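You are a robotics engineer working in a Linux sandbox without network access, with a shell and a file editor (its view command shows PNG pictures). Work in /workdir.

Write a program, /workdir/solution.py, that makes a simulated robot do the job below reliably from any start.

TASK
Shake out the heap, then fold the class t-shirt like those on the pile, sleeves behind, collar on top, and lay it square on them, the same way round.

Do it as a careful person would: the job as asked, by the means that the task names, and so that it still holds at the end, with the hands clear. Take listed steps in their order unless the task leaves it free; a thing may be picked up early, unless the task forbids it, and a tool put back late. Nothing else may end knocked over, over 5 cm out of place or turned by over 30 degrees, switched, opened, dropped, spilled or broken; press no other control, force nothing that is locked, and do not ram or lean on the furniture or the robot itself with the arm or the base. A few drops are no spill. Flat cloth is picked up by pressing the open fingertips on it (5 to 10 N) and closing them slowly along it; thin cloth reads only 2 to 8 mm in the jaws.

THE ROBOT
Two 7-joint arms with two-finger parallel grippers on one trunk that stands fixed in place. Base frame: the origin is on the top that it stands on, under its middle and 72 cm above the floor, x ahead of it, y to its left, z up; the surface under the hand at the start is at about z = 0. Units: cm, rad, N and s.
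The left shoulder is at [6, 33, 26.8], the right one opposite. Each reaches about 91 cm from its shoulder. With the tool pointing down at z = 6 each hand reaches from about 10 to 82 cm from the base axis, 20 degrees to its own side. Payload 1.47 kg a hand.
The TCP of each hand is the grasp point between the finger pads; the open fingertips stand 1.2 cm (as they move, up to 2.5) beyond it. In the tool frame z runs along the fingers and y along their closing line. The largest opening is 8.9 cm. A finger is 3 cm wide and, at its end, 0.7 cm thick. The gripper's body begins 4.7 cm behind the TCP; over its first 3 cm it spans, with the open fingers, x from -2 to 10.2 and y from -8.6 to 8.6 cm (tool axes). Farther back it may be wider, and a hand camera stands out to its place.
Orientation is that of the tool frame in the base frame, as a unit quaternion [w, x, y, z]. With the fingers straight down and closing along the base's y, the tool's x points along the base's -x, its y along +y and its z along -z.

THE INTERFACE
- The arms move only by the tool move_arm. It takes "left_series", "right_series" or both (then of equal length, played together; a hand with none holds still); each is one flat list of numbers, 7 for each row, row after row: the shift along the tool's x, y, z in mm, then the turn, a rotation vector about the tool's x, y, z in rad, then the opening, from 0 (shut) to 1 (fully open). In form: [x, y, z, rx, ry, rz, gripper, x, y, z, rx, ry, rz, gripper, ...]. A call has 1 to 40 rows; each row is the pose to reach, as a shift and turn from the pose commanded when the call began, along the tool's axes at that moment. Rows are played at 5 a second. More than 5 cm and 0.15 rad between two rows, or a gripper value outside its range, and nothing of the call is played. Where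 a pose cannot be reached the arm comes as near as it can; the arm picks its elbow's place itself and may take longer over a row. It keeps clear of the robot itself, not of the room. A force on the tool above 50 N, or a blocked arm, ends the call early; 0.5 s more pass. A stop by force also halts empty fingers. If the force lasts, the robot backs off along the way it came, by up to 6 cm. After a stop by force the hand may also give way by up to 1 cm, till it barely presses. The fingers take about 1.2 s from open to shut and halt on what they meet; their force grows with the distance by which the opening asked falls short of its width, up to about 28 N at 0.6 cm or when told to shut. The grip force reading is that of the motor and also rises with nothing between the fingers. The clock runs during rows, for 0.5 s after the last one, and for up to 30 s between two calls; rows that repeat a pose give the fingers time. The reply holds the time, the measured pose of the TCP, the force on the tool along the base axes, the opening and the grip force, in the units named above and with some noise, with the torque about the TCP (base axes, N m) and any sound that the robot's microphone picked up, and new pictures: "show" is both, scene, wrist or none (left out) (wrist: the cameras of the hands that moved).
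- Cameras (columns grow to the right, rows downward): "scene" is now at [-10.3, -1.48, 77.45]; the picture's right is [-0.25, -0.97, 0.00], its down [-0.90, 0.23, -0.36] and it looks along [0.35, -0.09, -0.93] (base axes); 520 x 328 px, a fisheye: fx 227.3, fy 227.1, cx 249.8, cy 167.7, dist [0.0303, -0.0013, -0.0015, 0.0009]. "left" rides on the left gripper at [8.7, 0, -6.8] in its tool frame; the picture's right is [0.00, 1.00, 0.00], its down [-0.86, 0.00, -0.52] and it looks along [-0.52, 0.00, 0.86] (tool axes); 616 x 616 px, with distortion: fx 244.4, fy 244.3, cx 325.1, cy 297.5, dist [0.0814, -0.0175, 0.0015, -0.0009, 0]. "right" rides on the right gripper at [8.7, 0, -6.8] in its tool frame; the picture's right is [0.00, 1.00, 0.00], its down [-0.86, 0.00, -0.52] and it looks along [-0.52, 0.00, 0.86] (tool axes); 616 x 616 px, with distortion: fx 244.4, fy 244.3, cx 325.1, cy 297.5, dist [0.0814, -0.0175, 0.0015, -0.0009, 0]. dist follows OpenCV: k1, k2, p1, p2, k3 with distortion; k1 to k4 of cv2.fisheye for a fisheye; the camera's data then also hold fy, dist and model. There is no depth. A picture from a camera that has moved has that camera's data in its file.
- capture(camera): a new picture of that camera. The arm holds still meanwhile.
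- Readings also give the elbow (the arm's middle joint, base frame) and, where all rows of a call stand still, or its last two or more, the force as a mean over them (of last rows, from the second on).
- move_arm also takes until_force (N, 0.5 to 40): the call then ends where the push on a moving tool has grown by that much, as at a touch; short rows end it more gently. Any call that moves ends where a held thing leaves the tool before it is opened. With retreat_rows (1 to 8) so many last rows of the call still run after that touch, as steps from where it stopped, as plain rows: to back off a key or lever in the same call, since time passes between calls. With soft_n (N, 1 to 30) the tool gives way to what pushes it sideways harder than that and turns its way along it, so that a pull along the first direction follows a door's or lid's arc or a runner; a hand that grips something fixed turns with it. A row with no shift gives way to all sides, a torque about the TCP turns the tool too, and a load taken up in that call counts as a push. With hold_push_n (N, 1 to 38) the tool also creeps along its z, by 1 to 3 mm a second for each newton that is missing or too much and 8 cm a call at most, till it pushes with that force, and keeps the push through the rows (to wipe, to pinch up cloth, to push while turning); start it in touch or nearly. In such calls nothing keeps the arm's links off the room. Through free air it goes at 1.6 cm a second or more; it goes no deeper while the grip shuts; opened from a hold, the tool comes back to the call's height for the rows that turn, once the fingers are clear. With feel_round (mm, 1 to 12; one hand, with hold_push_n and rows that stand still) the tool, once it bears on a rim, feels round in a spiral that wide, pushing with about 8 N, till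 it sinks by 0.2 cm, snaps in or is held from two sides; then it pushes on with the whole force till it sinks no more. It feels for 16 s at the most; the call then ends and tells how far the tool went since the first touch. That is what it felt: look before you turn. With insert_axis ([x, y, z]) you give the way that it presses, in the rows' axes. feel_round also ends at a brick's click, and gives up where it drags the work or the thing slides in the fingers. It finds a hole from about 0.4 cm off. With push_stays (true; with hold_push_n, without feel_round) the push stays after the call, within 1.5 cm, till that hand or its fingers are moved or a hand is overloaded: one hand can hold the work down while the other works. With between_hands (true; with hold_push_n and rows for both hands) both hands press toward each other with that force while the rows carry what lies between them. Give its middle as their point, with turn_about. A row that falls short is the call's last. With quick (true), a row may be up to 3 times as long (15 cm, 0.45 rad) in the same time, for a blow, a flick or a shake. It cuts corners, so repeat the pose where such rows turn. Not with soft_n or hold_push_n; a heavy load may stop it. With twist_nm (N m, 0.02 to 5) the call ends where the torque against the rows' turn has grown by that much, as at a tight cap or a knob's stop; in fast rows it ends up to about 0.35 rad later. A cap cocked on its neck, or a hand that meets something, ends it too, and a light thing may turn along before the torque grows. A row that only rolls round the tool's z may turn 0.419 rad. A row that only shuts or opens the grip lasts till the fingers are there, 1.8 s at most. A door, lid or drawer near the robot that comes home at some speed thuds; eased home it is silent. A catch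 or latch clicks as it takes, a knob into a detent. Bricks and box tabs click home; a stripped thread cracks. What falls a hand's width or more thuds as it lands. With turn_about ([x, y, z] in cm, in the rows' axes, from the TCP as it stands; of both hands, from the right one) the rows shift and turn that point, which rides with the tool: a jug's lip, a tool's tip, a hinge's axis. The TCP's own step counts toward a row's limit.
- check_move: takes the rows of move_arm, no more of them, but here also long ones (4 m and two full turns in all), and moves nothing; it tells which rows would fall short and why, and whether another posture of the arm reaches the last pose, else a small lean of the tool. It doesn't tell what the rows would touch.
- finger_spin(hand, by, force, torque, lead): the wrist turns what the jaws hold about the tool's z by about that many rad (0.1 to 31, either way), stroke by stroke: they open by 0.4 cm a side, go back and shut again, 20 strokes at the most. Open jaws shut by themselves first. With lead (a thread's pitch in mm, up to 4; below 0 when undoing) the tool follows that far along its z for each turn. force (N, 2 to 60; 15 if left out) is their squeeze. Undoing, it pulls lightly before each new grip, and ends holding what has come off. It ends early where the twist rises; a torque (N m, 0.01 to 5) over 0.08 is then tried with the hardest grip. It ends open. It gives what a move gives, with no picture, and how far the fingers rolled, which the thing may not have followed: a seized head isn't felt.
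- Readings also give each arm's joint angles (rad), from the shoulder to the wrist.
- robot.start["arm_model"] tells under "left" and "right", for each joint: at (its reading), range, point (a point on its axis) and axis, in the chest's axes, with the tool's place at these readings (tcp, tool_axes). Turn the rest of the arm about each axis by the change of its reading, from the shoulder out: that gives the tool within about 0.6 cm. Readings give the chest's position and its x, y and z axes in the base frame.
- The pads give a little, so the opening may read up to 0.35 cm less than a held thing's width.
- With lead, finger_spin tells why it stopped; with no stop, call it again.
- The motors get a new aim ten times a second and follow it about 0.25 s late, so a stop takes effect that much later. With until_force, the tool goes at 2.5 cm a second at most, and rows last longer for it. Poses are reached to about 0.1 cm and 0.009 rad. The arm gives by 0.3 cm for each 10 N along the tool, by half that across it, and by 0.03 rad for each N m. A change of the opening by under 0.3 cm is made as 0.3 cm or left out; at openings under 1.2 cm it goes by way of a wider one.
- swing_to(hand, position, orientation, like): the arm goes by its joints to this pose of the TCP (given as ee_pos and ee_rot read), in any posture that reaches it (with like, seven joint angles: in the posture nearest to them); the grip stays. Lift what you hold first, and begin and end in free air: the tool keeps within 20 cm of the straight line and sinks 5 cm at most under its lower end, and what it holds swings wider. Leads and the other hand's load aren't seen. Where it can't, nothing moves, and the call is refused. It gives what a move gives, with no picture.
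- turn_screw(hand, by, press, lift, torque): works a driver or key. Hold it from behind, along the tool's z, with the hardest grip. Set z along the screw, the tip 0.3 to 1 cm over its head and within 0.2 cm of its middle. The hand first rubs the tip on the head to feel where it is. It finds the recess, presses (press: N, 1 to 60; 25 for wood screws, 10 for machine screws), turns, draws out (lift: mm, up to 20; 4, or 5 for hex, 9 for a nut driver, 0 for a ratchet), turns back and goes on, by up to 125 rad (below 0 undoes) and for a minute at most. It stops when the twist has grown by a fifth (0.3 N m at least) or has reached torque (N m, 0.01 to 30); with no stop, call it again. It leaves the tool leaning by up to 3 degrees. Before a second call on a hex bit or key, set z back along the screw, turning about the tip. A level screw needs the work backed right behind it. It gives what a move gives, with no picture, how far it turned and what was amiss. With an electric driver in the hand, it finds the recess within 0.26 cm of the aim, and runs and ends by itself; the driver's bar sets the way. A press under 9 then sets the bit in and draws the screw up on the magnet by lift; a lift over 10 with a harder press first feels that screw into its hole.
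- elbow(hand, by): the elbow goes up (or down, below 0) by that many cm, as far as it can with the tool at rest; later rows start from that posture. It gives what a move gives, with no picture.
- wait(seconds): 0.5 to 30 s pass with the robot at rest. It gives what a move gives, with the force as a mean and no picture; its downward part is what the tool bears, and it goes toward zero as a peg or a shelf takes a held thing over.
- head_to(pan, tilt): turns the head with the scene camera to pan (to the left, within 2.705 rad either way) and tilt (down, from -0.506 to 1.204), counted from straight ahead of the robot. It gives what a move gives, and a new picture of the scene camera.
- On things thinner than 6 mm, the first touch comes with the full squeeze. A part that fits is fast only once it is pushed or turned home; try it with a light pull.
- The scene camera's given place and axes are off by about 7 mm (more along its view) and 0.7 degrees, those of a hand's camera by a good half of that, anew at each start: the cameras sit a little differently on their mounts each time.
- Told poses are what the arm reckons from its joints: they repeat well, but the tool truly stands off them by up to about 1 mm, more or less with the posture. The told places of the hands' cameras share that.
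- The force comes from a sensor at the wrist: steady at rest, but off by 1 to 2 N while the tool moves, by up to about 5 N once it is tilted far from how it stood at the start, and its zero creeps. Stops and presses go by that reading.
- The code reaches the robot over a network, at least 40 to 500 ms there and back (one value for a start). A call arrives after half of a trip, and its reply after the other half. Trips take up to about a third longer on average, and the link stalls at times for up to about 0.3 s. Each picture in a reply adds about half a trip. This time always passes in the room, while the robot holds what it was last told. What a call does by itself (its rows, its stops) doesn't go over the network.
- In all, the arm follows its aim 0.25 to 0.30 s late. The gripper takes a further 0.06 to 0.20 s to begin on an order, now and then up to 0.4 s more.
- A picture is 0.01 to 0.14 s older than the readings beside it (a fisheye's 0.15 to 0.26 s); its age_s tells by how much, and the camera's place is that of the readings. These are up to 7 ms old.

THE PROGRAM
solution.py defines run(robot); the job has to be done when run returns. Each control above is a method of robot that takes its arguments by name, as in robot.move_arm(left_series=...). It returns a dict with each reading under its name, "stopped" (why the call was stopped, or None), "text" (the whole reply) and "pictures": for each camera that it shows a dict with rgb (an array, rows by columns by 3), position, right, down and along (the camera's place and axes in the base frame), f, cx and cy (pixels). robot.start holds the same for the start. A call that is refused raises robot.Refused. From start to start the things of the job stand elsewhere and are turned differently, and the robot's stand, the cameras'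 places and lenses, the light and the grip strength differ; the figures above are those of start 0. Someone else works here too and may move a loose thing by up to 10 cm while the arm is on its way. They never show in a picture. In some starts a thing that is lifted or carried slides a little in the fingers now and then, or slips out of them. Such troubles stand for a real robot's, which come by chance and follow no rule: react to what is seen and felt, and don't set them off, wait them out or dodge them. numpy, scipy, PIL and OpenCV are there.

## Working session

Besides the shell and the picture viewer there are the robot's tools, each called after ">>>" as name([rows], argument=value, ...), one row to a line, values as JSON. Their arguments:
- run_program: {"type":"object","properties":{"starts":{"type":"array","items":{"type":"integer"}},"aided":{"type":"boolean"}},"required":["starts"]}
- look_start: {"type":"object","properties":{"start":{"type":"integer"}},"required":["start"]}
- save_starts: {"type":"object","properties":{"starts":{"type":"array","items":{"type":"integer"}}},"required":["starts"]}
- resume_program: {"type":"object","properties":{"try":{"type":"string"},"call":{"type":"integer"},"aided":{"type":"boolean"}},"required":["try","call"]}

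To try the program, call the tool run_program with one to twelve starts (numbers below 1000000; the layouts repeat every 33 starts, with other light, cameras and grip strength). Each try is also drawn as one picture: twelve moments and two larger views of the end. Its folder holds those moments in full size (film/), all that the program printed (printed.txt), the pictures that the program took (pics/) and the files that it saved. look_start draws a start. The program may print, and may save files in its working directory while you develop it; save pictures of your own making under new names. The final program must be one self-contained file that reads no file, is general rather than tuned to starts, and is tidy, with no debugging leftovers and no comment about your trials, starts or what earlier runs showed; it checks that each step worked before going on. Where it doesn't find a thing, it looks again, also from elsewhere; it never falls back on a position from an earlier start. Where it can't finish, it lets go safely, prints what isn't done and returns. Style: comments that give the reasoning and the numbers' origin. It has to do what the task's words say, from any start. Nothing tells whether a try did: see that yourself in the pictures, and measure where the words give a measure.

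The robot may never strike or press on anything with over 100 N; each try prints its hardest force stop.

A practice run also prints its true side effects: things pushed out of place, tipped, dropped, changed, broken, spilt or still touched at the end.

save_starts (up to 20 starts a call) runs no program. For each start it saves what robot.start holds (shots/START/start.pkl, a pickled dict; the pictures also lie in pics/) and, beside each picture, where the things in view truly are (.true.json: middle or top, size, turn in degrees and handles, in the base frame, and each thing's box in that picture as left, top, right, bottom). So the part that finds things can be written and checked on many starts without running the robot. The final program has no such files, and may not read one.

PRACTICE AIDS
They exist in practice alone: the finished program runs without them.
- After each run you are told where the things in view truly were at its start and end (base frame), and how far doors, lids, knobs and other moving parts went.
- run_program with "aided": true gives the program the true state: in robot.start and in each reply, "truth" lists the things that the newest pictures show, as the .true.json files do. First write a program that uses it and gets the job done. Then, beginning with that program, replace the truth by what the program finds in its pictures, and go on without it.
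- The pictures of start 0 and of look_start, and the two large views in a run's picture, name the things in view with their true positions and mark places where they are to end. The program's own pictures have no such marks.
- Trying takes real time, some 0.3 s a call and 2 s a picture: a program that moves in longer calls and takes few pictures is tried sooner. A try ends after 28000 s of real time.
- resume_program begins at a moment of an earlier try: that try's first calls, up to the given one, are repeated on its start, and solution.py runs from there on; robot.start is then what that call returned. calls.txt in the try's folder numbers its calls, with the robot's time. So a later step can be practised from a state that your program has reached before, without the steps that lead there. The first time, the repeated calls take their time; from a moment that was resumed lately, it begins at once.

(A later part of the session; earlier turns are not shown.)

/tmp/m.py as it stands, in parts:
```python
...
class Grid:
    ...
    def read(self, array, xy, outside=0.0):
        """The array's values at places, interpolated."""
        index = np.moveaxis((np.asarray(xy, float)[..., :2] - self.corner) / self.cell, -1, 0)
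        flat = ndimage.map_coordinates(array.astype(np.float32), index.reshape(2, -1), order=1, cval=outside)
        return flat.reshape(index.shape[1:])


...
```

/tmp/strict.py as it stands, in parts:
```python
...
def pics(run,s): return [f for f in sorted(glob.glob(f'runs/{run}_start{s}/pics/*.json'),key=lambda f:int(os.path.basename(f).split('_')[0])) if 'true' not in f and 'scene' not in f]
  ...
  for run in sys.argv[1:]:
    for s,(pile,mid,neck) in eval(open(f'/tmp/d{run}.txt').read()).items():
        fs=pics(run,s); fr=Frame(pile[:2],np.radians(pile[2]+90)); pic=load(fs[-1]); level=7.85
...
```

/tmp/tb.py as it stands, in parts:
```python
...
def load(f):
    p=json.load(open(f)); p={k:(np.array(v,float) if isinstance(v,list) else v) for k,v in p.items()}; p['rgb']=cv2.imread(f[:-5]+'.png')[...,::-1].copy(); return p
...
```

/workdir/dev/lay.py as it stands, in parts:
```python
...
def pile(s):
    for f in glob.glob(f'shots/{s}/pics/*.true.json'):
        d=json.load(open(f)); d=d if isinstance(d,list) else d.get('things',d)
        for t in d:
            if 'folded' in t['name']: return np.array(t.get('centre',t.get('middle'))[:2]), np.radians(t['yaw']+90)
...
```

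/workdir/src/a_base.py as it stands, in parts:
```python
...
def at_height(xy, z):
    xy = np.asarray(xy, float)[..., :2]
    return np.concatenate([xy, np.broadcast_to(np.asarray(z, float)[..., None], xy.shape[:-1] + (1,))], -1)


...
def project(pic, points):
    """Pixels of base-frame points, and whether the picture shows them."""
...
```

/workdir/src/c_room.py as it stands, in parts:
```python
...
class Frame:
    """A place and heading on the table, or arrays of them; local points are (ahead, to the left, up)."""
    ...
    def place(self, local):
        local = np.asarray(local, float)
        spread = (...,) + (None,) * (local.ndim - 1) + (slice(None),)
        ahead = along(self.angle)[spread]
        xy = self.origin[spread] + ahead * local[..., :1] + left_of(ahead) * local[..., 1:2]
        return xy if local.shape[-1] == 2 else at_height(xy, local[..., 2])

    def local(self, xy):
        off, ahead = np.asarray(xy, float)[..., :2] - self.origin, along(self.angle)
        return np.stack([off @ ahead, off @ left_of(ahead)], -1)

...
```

```bash
cd /workdir; cat src/g_lay.py | head -90; cat /tmp/fin.py; cat /tmp/tb.py; cat dev/dbg.py; ls /tmp/d0*.txt
```

```text
# ---------------------------------------------------------------- laying it flat

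# Tracks for the hem. The first pose is for shaking; then the collar is brought to the table, which it meets
# at the frame's origin, and the shirt is laid down over 39 cm. Far out the hands cannot be held so high:
# there the shirt hangs down beside the table and is drawn up over its edge.
FROM_ABOVE = np.array([(6, 44.3), (-2, 43.3), (1, 39.3), (10, 30.3), (19, 21.3), (39, 0.5)])
OVER_EDGE = np.array([(18, 44.3), (6, 41.3), (-4, 30.3), (-4, 26.3), (8, 19.3), (39, 0.5)])
HALF_SHIRT = np.array([(2, 4), (4, 14), (6, 17.5), (8, 21), (15, 19), (15, 15), (21, 15), (27, 15), (33, 15), (39, 15), (39, 5)])
BODY = (41.9, 31.8)  # the shirt's length, and its width below the sleeves
SLEEVE = 14.0  # from the line of a side's fold to the sleeve's end
SHIRT = np.r_[HALF_SHIRT, HALF_SHIRT * [1, -1], patch(5, 37, 9)]  # its points as it is laid


def squared(points, frame, first=0.15, last=0.85):
    """The frame set on the cloth's rear edge and along its middle line; and the cloth's length and width.

    The middle line is taken between these shares of its length.
    """
    local = frame.local(points)
    stations = local[:, 0].min() + np.ptp(local[:, 0]) * np.linspace(first, last, 9)
    right, left = edges(local, stations)
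    slope, offset = np.polyfit(stations, (left + right) / 2, 1)
    frame, width = Frame(frame.place([0, offset]), frame.angle + np.arctan(slope)), np.median(left - right)
    back, front = edges(frame.local(points)[:, ::-1], np.linspace(-0.4, 0.4, 9) * width)
    return Frame(frame.place([np.nanmedian(back), 0]), frame.angle), np.nanmax(front) - np.nanmedian(back), width


def tuck(start, inward, high, beyond=0.0):
    """A local way that folds cloth under along the ridge in the pinch.

    The hand rises at 45 degrees over the part that stays, till the rest hangs free. It comes back the same way,
    so the rest is laid down first. At the end the fingers lean, so that the ridge falls outward when let go.
    """
    heights = high * np.array([0, 0.25, 0.5, 0.75, 1, 0.8, 0.6, 0.4, 0.25, 0.12, 0])
    return_share = np.clip(np.arange(-4, 7) / 6, 0, 1)
    xy = start + np.outer(heights - beyond * return_share, inward)
    z = np.maximum(heights + 0.3 * return_share, np.r_[ON_CLOTH, [0.9] * 10])
    return pose(at_height(xy, z), heading(inward) + np.pi / 2, np.outer(0.3 * np.minimum(1.5 * return_share, 1), inward))


def either_way(first, second, apart=False):
    """The options of giving two local ways to the hands; if they work close together, with the cameras outward."""
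    turns = [[np.pi * (along(way[0, TURN]) @ (other - way)[0, :2] > 0)] if apart else [0, np.pi]
             for way, other in ((first, second), (second, first))]
    return [dict(zip(hands, (first + pose(turn=a), second + pose(turn=b))))
            for hands in (HANDS, HANDS[::-1]) for a in turns[0] for b in turns[1]]


class Layer(Opener):
    def __init__(self, robot):
        super().__init__(robot)
        self.laying, self.lays = {}, 0

    def plan_laying(self):
        """Places for the shirt to lie flat and be folded, by the side that the left hand is on as it is laid."""
        half = self.room.pile.width / 2 - 1
        # The folds as they will lie in the frame of a lay, by the lowest and the highest pose of the hands.
        folds = [either_way(*(tuck((a, s * half), (0, -s), SLEEVE)[[0, 4]] for a in (3.5, 38))) for s in (1, -1)]
        folds.append(either_way(*(tuck((22, s * (half - 1.5)), (-1, 0), 19)[[0, 4]] for s in (1, -1)), apart=True))
        pinched = [(a, s * b) for a, b in ((4.5, half), (39, HEM / 2)) for s in (1, -1)]

        def plan(side, track):
            def cost(frames):
                over_table = self.room.table.inside(frames.place([(-3, b) for b in np.linspace(-11, 11, 5)])).max(-1) + 0.5
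                return self.hanging_at(-3)(frames) + (track is OVER_EDGE) * np.maximum(over_table, 0)

            stages = [[abreast(track, HEM / 2, side, turns) for turns in IN_OR_OUT]]
            frame, margin = self.place_for(SHIRT, stages + folds, cost, pinched)
            return margin - cost(frame), (frame, track)

        self.laying = usable({side: max(plan(side, FROM_ABOVE), plan(side, OVER_EDGE), key=lambda found: found[0])
                              for side in (1, -1)})

    def lay_by_hem(self, edge, length):
        """Lifts the shirt by the corners of its hem, shakes it and lays it down; returns the frame, None without room.

        The same face stays up: turned over, the hem would lie doubled where the fingers held it.
        """
        half, options, frames = length / 2 - 1.9, [], []
        corners = edge.local(self.room.table.onto(edge.place([(INSET, half), (INSET, -half)])))
        for side, (frame, track) in self.laying.items():
            for turns in IN_OR_OUT:
                start = abreast([(corners[:, 0].max(), ON_CLOTH)], half, -side, turns)
                start = edge.ways({h: changed(way, tip=[way[0, 0], np.clip(way[0, 1], *corners[::-1, 1]), ON_CLOTH])
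                                   for h, way in start.items()})
                slack = frame.ways(abreast(track[:1], min(np.ptp(corners[:, 1]), HEM) / 2 - 0.5, side, turns))
                lay = joined(slack, frame.ways(abreast(finer(track, 2), HEM / 2, side, turns)))
                for h in HANDS:
import sys,re,os; sys.path.insert(0,'/tmp')
from tb import *
run=sys.argv[1]; D=eval(open(sys.argv[2]).read())
tiles=[]
for s,(pile,mid,neck) in D.items():
    fs=[f for f in sorted(glob.glob(f'runs/{run}_start{s}/pics/*.json'),key=lambda f:int(os.path.basename(f).split('_')[0])) if 'true' not in f and 'scene' not in f]
    fr=Frame(pile[:2],np.radians(pile[2]+90)); pic=load(fs[-1]); level=7.85
    v=Eyes.top_view(pic,fr.origin,level); eye=fr.local(pic['position']); loc=fr.local(v.points)
    loc=eye+(loc-eye)*(1+.06*loc[:,:1]/(pic['position'][2]-level))
    lo,hi=np.percentile(loc,[.5,99.5],axis=0)
    print(s,'edges vs pile (collar,left | fold,right)',(hi-[11.45,9.45]).round(1),(-lo-[11.45,9.45]).round(1),'LW',(hi-lo).round(1),'w',np.diff(edges(loc,[-9,-4.5,0,4,7]),axis=0).round(1)[0],'true mid',fr.local(mid).round(1),'neck',fr.local(neck).round(1),'rough %.0f'%v.roughness())
    g=np.arange(-16,16,.1); l=np.stack(np.meshgrid(-g,-g,indexing='ij'),-1)
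    px,_=project(pic,at_height(fr.place(l),level-.06*l[...,0])); im=cv2.remap(pic['rgb'][...,::-1].copy(),px[...,0].astype('f4'),px[...,1].astype('f4'),cv2.INTER_CUBIC)
    im=np.clip(im*1.3,0,255).astype('u1')
    P=lambda a,b:(int((16-b)*10),int((16-a)*10))
    cv2.rectangle(im,P(11.45,9.45),P(-11.45,-9.45),(0,0,255),1); cv2.circle(im,P(*fr.local(neck)),3,(255,0,255),-1)
    cv2.putText(im,str(s),(4,16),0,.55,(0,0,0),2); tiles.append(im)
tiles+=[tiles[0]*0]*(-len(tiles)%4)
cv2.imwrite('v/a.png',np.vstack([np.hstack(tiles[i:i+4]) for i in range(0,len(tiles),4)]))
import sys,glob,json,pickle,cv2,numpy as np
exec(''.join(open(f).read() for f in sorted(glob.glob('/workdir/src/*.py'))))
def load(f):
    p=json.load(open(f)); p={k:(np.array(v,float) if isinstance(v,list) else v) for k,v in p.items()}; p['rgb']=cv2.imread(f[:-5]+'.png')[...,::-1].copy(); return p
def parkedballs(back=()):
    out=[]
    for h in HANDS:
        a=SIDES[h]*.2; q=pose(at_height(SHOULDER[h][:2]+24*along(a),43),a,opening=3); out.append(arm_balls(h,q)+[0,0,0,1.5])
    return np.concatenate(out+[MAST_BALLS[MAST_BALLS[:,2]<58]])
def sights_of(d):
    fs=[f for f in sorted(glob.glob(d+'/pics/0*_scene.json')) if 'true' not in f][1:4]
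    P=[load(f) for f in fs]
    if len(P)<3 or max(int(f.split('/')[-1][:3]) for f in fs)>9: return None
    return [(P[k],parkedballs()) for k in (1,0,2)]
if __name__=='__main__':
  for d in sys.argv[1:]:
    s=sights_of(d); t=Table(s); print(d,np.degrees(heading(t.normals[0])).round(),t.limits,t.walls)
    view=View(s,(0,0),height=3.0,half=84.,cell=.5)
    for p in view.pieces(): pts=view.grid.xy[p]; print(pts.mean(0),len(pts)/4,t.inside(pts.mean(0)))


# ---- development only
import time, pickle, sys, os
_T0 = time.time(); _N = [0]; LIMIT = [1e9]
class Overtime(BaseException): pass
def LOG(*a):
    open('log.txt', 'a').write(' '.join(str(x) for x in a) + '\n')
def print(*a): LOG('SAYS', *a)
def F(a, k=1): return ','.join(f'{v:.{k}f}' for v in np.ravel(a))
def who(n=2, skip=('go', 'play', 'call', 'move', '_logged', 'who', 'wrapper', 'lk')):
    fr = sys._getframe(1); names = []
    while fr and len(names) < n:
        if fr.f_code.co_name not in skip and fr.f_code.co_name[0] not in '_<': names.append(fr.f_code.co_name)
        fr = fr.f_back
    return '<'.join(names)
_call = Arms.call
def _logged(self, name, **kw):
    if time.time() - _T0 > LIMIT[0]: raise Overtime()
    l = _call(self, name, **kw); _N[0] += 1
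    LOG(f"{_N[0]} [{time.time()-_T0:.0f} t={l['t']:.1f} c={time.process_time():.0f}] {who()} " + ' '.join(f"{h[0].upper()} {F(self.where(h)[:6])} w{l[h+'_grip_width']} F{l[h+'_wrist_force'][2]:.0f} q{F(l[h+'_joint angles'])}" for h in HANDS), (l.get('stopped') or '')[:150], ' '.join(x[:200] for x in l['text'].split('\n') if 'short' in x))
    return l
Arms.call = _logged
def truth(r, tag=''):
    T = [t for t in r.get('truth', []) if 'teal' in t['name']]
    if not T: return None
    T = T[0]; LOG(f"   truth {tag} own {T['own_corners']} neck {T['neck']} open {T['lies_open']} top {T['top_z']} corners {T['corners']}"); return T
def ident(robot):
    for s in range(33):
        d = pickle.load(open(f'/workdir/shots/{s}/start.pkl', 'rb'))
        if np.allclose(d['left_ee_pos'], robot.start['left_ee_pos'], atol=.1) and np.allclose(d['right_ee_pos'], robot.start['right_ee_pos'], atol=.1): return s
_V = [0]
def snap(view, tag, marks=(), half=32):
    c = view.colours; g = np.exp(c[..., 2]); im = np.clip(np.stack([g * np.exp(c[..., 1]), g, g * np.exp(c[..., 0])], -1) * 1.15, 0, 255).astype('u1')
    im[~view.seen] = 40
    if view.mask is not None:
        im[view.mask & ~ndimage.binary_erosion(view.mask)] = (255, 255, 0)
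        if view.area(view.mask) < 600 and max(box(view.points)[2:]) < 30: half = 20
    im = np.ascontiguousarray(im)
    for m in marks:
        i = (np.asarray(m)[:2] - view.grid.corner) / view.grid.cell; cv2.circle(im, (int(i[1]), int(i[0])), 1, (0, 0, 255), -1)
    n = im.shape[0] // 2; k = min(n, int(half / view.grid.cell)); im = im[n - k:n + k, n - k:n + k][::-1, ::-1]
    _V[0] += 1; cv2.imwrite(f'v{_V[0]:02d}_{tag}.png', im)
    pickle.dump((view.grid.corner, np.packbits(view.mask), view.mask.shape, view.picture.astype('f2')), open(f'v{_V[0]:02d}.pkl', 'wb'))
def after(cls, name, f):
    o = getattr(cls, name)
    def wrapper(self, *a, **k):
        r = o(self, *a, **k); f(self, r, *a); return r
    setattr(cls, name, wrapper)
def _looked(self, view, *a):
    if view is None: LOG('   nothing seen'); return
    T = truth(self.shot, 'look')
    snap(view, f'{_N[0]}' + who(1)[:9], T['own_corners'] + [T['neck']] if T else ())
after(Eyes, 'look', _looked)
def _picture(self, camera):
    self.shot = self.robot.capture(camera=camera); _N[0] += 1; return self.shot['pictures'][camera]
Arms.picture = _picture
def _chosen(self, r, *a):
    lean = max(np.linalg.norm(w[0, LEAN]) for w in r[1].values())
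    if who(1) not in ('let_go', 'height_by_sight', 'take_sleeves') and who(2) != 'spreading_ways<take_sleeves' and (r[2] < .5 or who(1) in ('lifting_ways',)): LOG('   room', who(1), ''.join(h[0] for h in r[1]), r[0], round(float(r[2]), 1), 'lean0', F(lean, 2))
after(Hands, 'choose', _chosen)
after(Hands, 'find_way', lambda self, r, *a: r[1] > 1.2 and LOG('   lack', ''.join(h[0] for h in r[0]), F(r[1])))
def _flat(self, r, view, laid):
    f, l, w = squared(view.points, Frame(laid.origin, laid.angle + np.pi), .08, .5); a, b = edges(f.local(view.points), np.linspace(.05, .85, 9) * l)
    LOG('   FLAT' if r else '   notflat', f't={self.now["t"]:.0f}', F([l, w]), 'print', len(view.picture) // 16, F(f.local(view.picture).mean(0) - [l, 0]) if len(view.picture) else '', F(b, 0), F(-a, 0), 'rough', F(view.roughness(), 0))
after(Layer, 'lies_flat', _flat)
def _faults(self, r, pile, *a):
    loc = self.frame.local(self.view.points); v = self.view
    LOG('   packet', F(self.frame.origin, 0), F(np.degrees(wrap(self.frame.angle)), 0), 'LW', F([self.length, self.width]), 'w', F(np.diff(edges(loc, [9, 4.5, 0, -4, -7]), axis=0)), 'out', F((np.abs(loc) - [self.length / 2, self.width / 2]).max(0)),
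        'fill', F(v.area(v.mask) / self.length / self.width, 2), 'pr', F(self.frame.local(v.picture).mean(0)) if len(v.picture) else '', 'rough', F(v.roughness(), 0), *r)
after(Packet, 'faults', _faults)
def _tv(pic, middle, height, o=Eyes.top_view):
    v = o(pic, middle, height); _tv.last = v; return v
Eyes.top_view = staticmethod(_tv)
def _onpile(self, r, packet):
    p, v = self.room.pile, _tv.last; loc = p.frame.local(v.points); T = truth(self.shot, 'end')
    pic = next(iter(self.shot['pictures'].values())); eye = p.frame.local(pic['position']); loc = eye + (loc - eye) * (1 + 0.06 * loc[:, :1] / (pic['position'][2] - p.height - 1.6))
    lo, hi = np.percentile(loc, [.5, 99.5], axis=0)
    snap(v, f'{_N[0]}pile', [*p.frame.place([(a * 11.45, b * 9.45) for a in (-1, 0, 1) for b in (-1, 0, 1)])], 20)
    LOG('   ONPILE', f't={self.now["t"]:.0f}', 'off', F(r[0]), 'ext', F(hi), F(-lo), 'LW', F(hi - lo), 'w', F(np.diff(edges(loc, [-9, -4.5, 0, 4, 7]), axis=0)), 'rough', F(v.roughness(), 0), *r[1])
    if T: LOG('   END corners', F(p.frame.local(T['corners'])), 'own', F(p.frame.local(T['own_corners'])), 'neck', F(p.frame.local(T['neck'])), 'top', T['top_z'])
after(Piler, 'see_on_pile', _onpile)
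after(Folder, 'fold_side', lambda self, r, v, f, s, *a: LOG('   side', F(np.diff(edges(f.local(r.points), [3, 11, 19, 27, 35]), axis=0)), 'rough', F(r.roughness(), 0)))
after(Piler, 'find_station', lambda self, r, *a: LOG('   station', F(r[1].origin), F(np.degrees(wrap(r[1].angle)), 0)))
after(Hands, 'pinch', lambda self, r, *a: who(1) in ('tuck_under', 'lift_onto_pile') and LOG('   held', F([self.width(h) for h in HANDS if h in self.holding], 2)))
after(Eyes, 'measure_pile', lambda self, p, *a: LOG('pile', *((F(p.frame.origin), F(np.degrees(p.frame.angle)), F([p.length, p.width, p.height])) if p else ())))
after(Layer, 'take_sleeves', lambda self, r, v, *a: LOG('   sleeves', r, 'print', len(v.picture) // 16))
after(Opener, 'take_diagonal', lambda self, r, *a: LOG('   diag'))
after(Layer, 'lay_by_hem', lambda self, r, *a: LOG('   hem', [s for s, (f, _) in self.laying.items() if f is r], F(a[1])))
def keep(j):
    pickle.dump(dict(table=vars(j.room.table), pile=(j.room.pile.frame.origin, j.room.pile.frame.angle, j.room.pile.length, j.room.pile.width, j.room.pile.height), zone=j.zone), open('state.pkl', 'wb'))
def _planned(j, *a):
    LOG('final', *[f'{n}{s}: {F(f.origin, 0)} {F(np.degrees(wrap(f.angle)), 0)}' for n, d in (('L', {f'{s}{"e" * (t is OVER_EDGE)}': f for s, (f, t) in j.laying.items()}), ('S', j.spreading)) for s, f in d.items()]); keep(j)
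    j.call('head_to', pan=0 if j.zone[0] > 0 else -2.7, tilt=1.2)
after(Opener, 'plan_opening', _planned)
_usable = usable
def usable(plans):
    LOG('bf', *[f'{s}: {F(p[0])}' for s, p in plans.items()]); return _usable(plans)
def guarded(f):
    def run(robot):
        import traceback
        try: f(robot)
        except Overtime: LOG('OVERTIME')
        except Exception: LOG(traceback.format_exc())
    return run
_run = run
/tmp/d033.txt
/tmp/d034.txt
```

```bash
cd /workdir; cat > /tmp/big.py <<'E'
import sys,re,os; sys.path.insert(0,'/tmp')
from tb import *
from strict import pics
tiles=[]
for arg in sys.argv[1:]:
    run,s,k=arg.split(':'); s=int(s); pile,mid,neck=eval(open(f'/tmp/d{run}.txt').read())[s]
    fs=pics(run,s); fr=Frame(pile[:2],np.radians(pile[2]+90)); pic=load(fs[-int(k)]); level=7.85
    g=np.arange(-20,20,.08); l=np.stack(np.meshgrid(-g,-g,indexing='ij'),-1)
    px,_=project(pic,at_height(fr.place(l),level-.06*l[...,0])); im=cv2.remap(pic['rgb'][...,::-1].copy(),px[...,0].astype('f4'),px[...,1].astype('f4'),cv2.INTER_CUBIC)
    im=np.clip(im*1.4,0,255).astype('u1')
    P=lambda a,b:(int((20-b)/.08),int((20-a)/.08))
    cv2.rectangle(im,P(11.45,9.45),P(-11.45,-9.45),(0,0,255),1)
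    for x in np.arange(-11.8,8,1): cv2.circle(im,P(*fr.local([x,0])),2,(0,255,255),-1)
    cv2.putText(im,arg+' '+str(fr.local(pic['position']).round()),(4,16),0,.55,(0,0,0),2); tiles.append(im)
tiles+=[tiles[0]*0]*(-len(tiles)%3)
cv2.imwrite('v/a.jpg',np.vstack([np.hstack(tiles[i:i+3]) for i in range(0,len(tiles),3)]))
E
python3 /tmp/big.py 034:201:1 034:203:2 034:208:3 034:217:1 034:203:1 034:208:1; sed -n 1,200p dev/mock.py; cat dev/mocks.sh
```

```text
import sys,pickle,os,json,re,glob,time
# mock.py layout [pile x,y,deg] [k=v ...]: the geometry of a run, with cloth that does what it should
S=int(sys.argv[1]); tag=sys.argv[1]; os.makedirs(f'/tmp/mock{tag}',exist_ok=True)
code=open('/workdir/solution.py').read(); os.chdir(f'/tmp/mock{tag}'); os.system('rm -f *')
exec(code)
VAR=dict(a.split('=') for a in sys.argv[2:] if '=' in a)
tabs=pickle.load(open('/workdir/dev/tabs.pkl','rb'))
for f in glob.glob('/workdir/runs/0*/state.pkl'):
    n=int(f.split('start')[1].split('/')[0])%33
    if n not in tabs: tabs[n]=pickle.load(open(f,'rb'))['table']
for n in (8,9): tabs.setdefault(n,tabs[13])
PILES={1:(-26.7,-18,-47),3:(-20,-16.3,-70),4:(-18.4,-13.7,-25),5:(-19.7,-14.2,-74),6:(-24.7,-9.8,-30),8:(-22.3,-9.5,-12),9:(-20.2,-7.3,-39),10:(-23.4,-3.1,-66),12:(-19.3,-10.6,-15),13:(-21.6,-9.3,-33),15:(-16.3,-10.3,-51)}
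for f in glob.glob(f'/workdir/shots/{S}/pics/*.true.json'):
    for t in json.load(open(f))['things']:
        if 'folded' in t['name']: PILES[S]=(*t.get('centre',t.get('middle'))[:2],t['yaw']+90)
for f in glob.glob('/workdir/runs/01[89]*/state.pkl'):
    o,a=pickle.load(open(f,'rb'))['pile'][:2]; PILES[int(f.split('start')[1].split('/')[0])]=(*o,np.degrees(a))
famA=S in (0,2,7,11,14,28)
P=PILES.get(S,(-23,-8,-45)); P=[eval(a) for a in sys.argv[2:] if ',' in a][0] if any(',' in a for a in sys.argv[2:]) else P
PF=Frame(P[:2],np.radians(P[2]))
CL=[np.array([43,-38.] if famA else [20,2.])+along(np.arange(12)*np.pi/6)*[9,11]]
def inside(poly,xy):
    g=Grid((0,0),100,.25); im=np.zeros(g.xy.shape[:2],'u1'); cv2.fillPoly(im,[np.round((poly-g.corner)/.25)[:,::-1].astype('i4')],1); i=np.clip(((xy-g.corner)/.25).astype(int),0,799); return im[i[...,0],i[...,1]]>0
class Rob:
    class Refused(Exception): pass
    def __init__(s):
        s.start=pickle.load(open(f'/workdir/shots/{S}/start.pkl','rb')); s.now=dict(s.start); s.a=Arms(s); s.turn={h:s.a.where(h)[TURN] for h in HANDS}; s.t0=time.process_time(); s.T=0
    def reply(s,dt): s.T+=dt; s.now=dict(s.now,t=s.T+time.process_time()-s.t0,stopped=None,text=''); return s.now
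    def move_arm(s,show=None,quick=False,**k):
        s.a.now=s.now; s.now=dict(s.now)
        for h in HANDS:
            if h+'_series' not in k: continue
            rows=np.reshape(k[h+'_series'],(-1,7)); p,ax=s.a.measured(h); lim=3 if quick else 1
            d=np.diff(np.r_[np.zeros((1,7)),rows],axis=0); assert np.linalg.norm(d[:,:3],axis=1).max()<=50*lim and len(rows)<=40
            prev=Rotation.identity()
            for r in rows:
                R=Rotation.from_rotvec(r[3:6]); assert (prev.inv()*R).magnitude()<=.15*lim,(prev.inv()*R).magnitude(); prev=R
                A=ax@R.as_matrix(); lean=unit(A[:2,2])*np.arccos(min(1,-A[2,2])); up=Rotation.from_rotvec(at_height(left_of(lean),0)).as_matrix()@A
                s.turn[h]+=wrap(heading(up[:,0])-s.turn[h]); q=p+ax@r[:3]/10; b=bearing(h,q-24.7*A[:,2])
                if abs(s.turn[h]-b)>3.05 and s.T>4: LOG('!! roll',h,s.turn[h]-b)
            x,y,z,w=Rotation.from_matrix(A).as_quat(); s.now[h+'_ee_pos']=list(q); s.now[h+'_ee_rot']=[w,x,y,z]; s.now[h+'_grip_width']=round(max(rows[-1,6]*8.9,.4),1)
            s.now[h+'_joint angles']=[-b*SIDES[h]]+[0]*5+[(s.turn[h]-b)*SIDES[h]]
        return s.reply(len(rows)*.2+.8)
    def check_move(s,**k): return {'text':'every row is in reach','every row is in reach':1}
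    def swing_to(s,**k): return s.reply(1)
    def wait(s,seconds): return s.reply(seconds)
    def head_to(s,**k): return s.reply(2)
    def capture(s,camera):
        t=time.process_time()
        s.a.now=s.now; p,ax=s.a.measured(camera); pic=dict(s.start['pictures'][camera]); pic.update(position=p+ax@[8.7,0,-6.8],right=ax@[0,1,0],down=ax@unit([-.86,0,-.52]),along=ax@unit([-.52,0,.86]),dist=[0]*5)
        v,u=np.mgrid[:616,:616].astype('f4'); rays=pic['along']+((u-pic['cx'])/pic['f'])[...,None]*pic['right']+((v-pic['cy'])/pic['fy'])[...,None]*pic['down']
        hit=lambda z:(pic['position']+rays*((z-pic['position'][2])/np.minimum(rays[...,2:],-.05)))[...,:2]
        im=np.zeros((616,616,3),'u1')+np.array([190,150,85],'u1'); im[inside(CL[0],hit(.8))]=(45,100,80)
        if len(CL)>1: im[np.linalg.norm(hit(.8)-CL[1],axis=-1)<3]=(210,130,40)
        l=PF.local(hit(5.8)); im[(abs(l[...,0])<10.9)&(abs(l[...,1])<9)]=(45,100,80); im[(abs(l[...,0]+5)<3)&(abs(l[...,1])<4)]=(210,130,40)
        pic['rgb']=im; s.t0+=time.process_time()-t; return dict(s.reply(.4),pictures={camera:pic})
Hands.set_elbow=lambda *a:None
def sym(p): p=np.array(p,float); return np.r_[p,p[::-1]*[1,-1]]
def tinit(self,v): self.__dict__.update(tabs[S])
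Table.__init__=tinit
Eyes.cloth_on_table=lambda self,s:[Grid(CL[0].mean(0),8,1).xy.reshape(-1,2)[::2]]+[PF.place(patch(-11,11,9)).repeat(9,0)]*(not self.room.pile)
def hook(cls,name,f):
    o=getattr(cls,name)
    def wrapper(self,*a,**k): f(self,*a,**k); return o(self,*a,**k)
    setattr(cls,name,wrapper)
def put(p,*pr): CL[:]=[p,*pr]
hook(Opener,'draw_out',lambda j,h,w:put(j.drawing[h].place(sym([(-5,1),(5,7),(30,2)]))))
cnt=[0]; FACE=['face' not in VAR]
def ld(j,ways,frame):
    if who(2).endswith('<spread'):
        cnt[0]+=1; put(frame.place(sym([(0,15),(21,15),(25,22),(29,20)]) if cnt[0]>1 else np.array([(1,8),(22,22),(27,20),(27,-20),(22,-22)])))
        if cnt[0]==1 and 'pr' in VAR: CL.append(frame.place([18,0]))
    else:
        lk.k=getattr(lk,'k',0)+1; put(frame.place(T),*[frame.place([15,0])]*('face' not in VAR or lk.k>1)); lk.f=frame; lk.n=0
T=sym([(-1,5),(3,15),(7,23),(15,20),(15,15.3),(40,15.3)])
def lk(j,expected,*a,**k):
    if who(1)=='fold_side':
        lk.n+=1; put(lk.f.place(np.clip(T,[-9,-8.0],[99,99 if lk.n==1 else 8.0])),lk.f.place([15,0]))
    if who(2)=='see_packet<attempt': put(lk.f.place(sym([(1,9.4),(25.4,8.3)])),lk.f.place([18,0]))
hook(Opener,'lay_down',ld)
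hook(Eyes,'look',lk)
hook(Piler,'push',lambda j,pk,frames:put(frames[-1].place(sym([(-12.2,9.4),(12.2,8.3)])),frames[-1].place([5,0])))
def t3(j,ways): j.slung=ways; put(np.array([(90,90),(91,90),(90,91.)]))
hook(Piler,'lift_onto_pile',t3)
Job.has_time=lambda j:j.now['t']<int(VAR.get('T',100))
_hbt=Eyes.height_by_touch
Eyes.height_by_touch=lambda j,p:(_hbt(j,p),5.8)[1]
ident=lambda r:S
PUSH=[]
hook(Eyes,'survey',lambda j:globals().__setitem__('J',j))
after(Hands,'choose',lambda j,r,*a:who(1)=='push' and PUSH.extend(r[1].values()))
run(Rob())
if 'J' in globals():
    H=300; g=Grid((0,0) if famA else (8,-2),62,124/H); t=J.room.table; im=np.full(g.xy.shape[:2]+(3,),60,'u1')
    im[t.inside(g.xy)>0]=(110,170,210); im[t.from_walls(g.xy)+3<0]=(200,200,200); im[J.room.pile.outside(g.xy)<0]=(80,130,30)
    PX=lambda p:tuple(int(v) for v in ((np.asarray(p)[:2]-g.corner)/g.cell)[::-1])
    for h in HANDS: cv2.circle(im,PX(SHOULDER[h]),int(6.5/g.cell),(255,255,255),-1)
    cv2.circle(im,PX((0,0)),int(4.3/g.cell),(0,0,0),-1)
    poly=lambda p,c,cl=True:cv2.polylines(im,[np.array([PX(q) for q in p])],cl,c,1)
    poly(PF.place([(0,0),(11,0)]),(0,0,0))
    for s,(f,_) in J.laying.items(): poly(f.place(T),(255,0,0) if s>0 else (0,0,255))
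    for s,f in J.spreading.items(): poly(f.place(sym([(0,15),(21,15),(25,22),(29,20)])),(0,255,255) if s>0 else (255,255,0))
    for w in PUSH:
        for q in w[::3]: poly(Frame(q[:2],q[3]).place(sym([(-10.7,9.4),(10.7,9.4)])),(0,90,0))
    if hasattr(J,'slung'):
        for h,w in J.slung.items():
            for q in w: poly([q[:2],flange(q)[:2]],(255,0,255) if h=='left' else (255,255,255))
    im=np.ascontiguousarray(im[::-1,::-1]); cv2.putText(im,tag,(2,14),0,.5,(0,0,255),2); cv2.imwrite('plan.png',im)
cd /workdir; export OMP_NUM_THREADS=1 OPENBLAS_NUM_THREADS=1; echo "$@" | tr ' ' '\n' | xargs -P2 -I{} sh -c "python3 dev/mock.py {} $MV"
for s in "$@"; do echo "== $s $(grep -v '^[0-9]' /tmp/mock$s/log.txt | grep -v '^pile\|   packet\|^None\|Traceback\|held\|flat\|FLAT\|   side\|^layout\|diag\|ONPILE\|\^\^' | tr -s ' ' | tr '\n' ';' | sed 's/room //g; s/lean0 //g; s/tuck_under/t/g; s/lifting_ways/T3/g; s/ print [0-9]*//g; s/\] [0-9.]*;/];/g' | cut -c1-${W:-620}) $(grep '^[0-9]' /tmp/mock$s/log.txt | tail -1 | cut -d' ' -f1,3,4)"; done
python3 - "$@" <<'P'
import sys,cv2,numpy as np,os
ims=[cv2.imread(f'/tmp/mock{s}/plan.png') for s in sys.argv[1:] if os.path.exists(f'/tmp/mock{s}/plan.png')]; N=min(5,len(ims)); ims+=[ims[0]*0]*(-len(ims)%N)
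cv2.imwrite('v/a.jpg',np.vstack([np.hstack(ims[i:i+N]) for i in range(0,len(ims),N)]))
P
```

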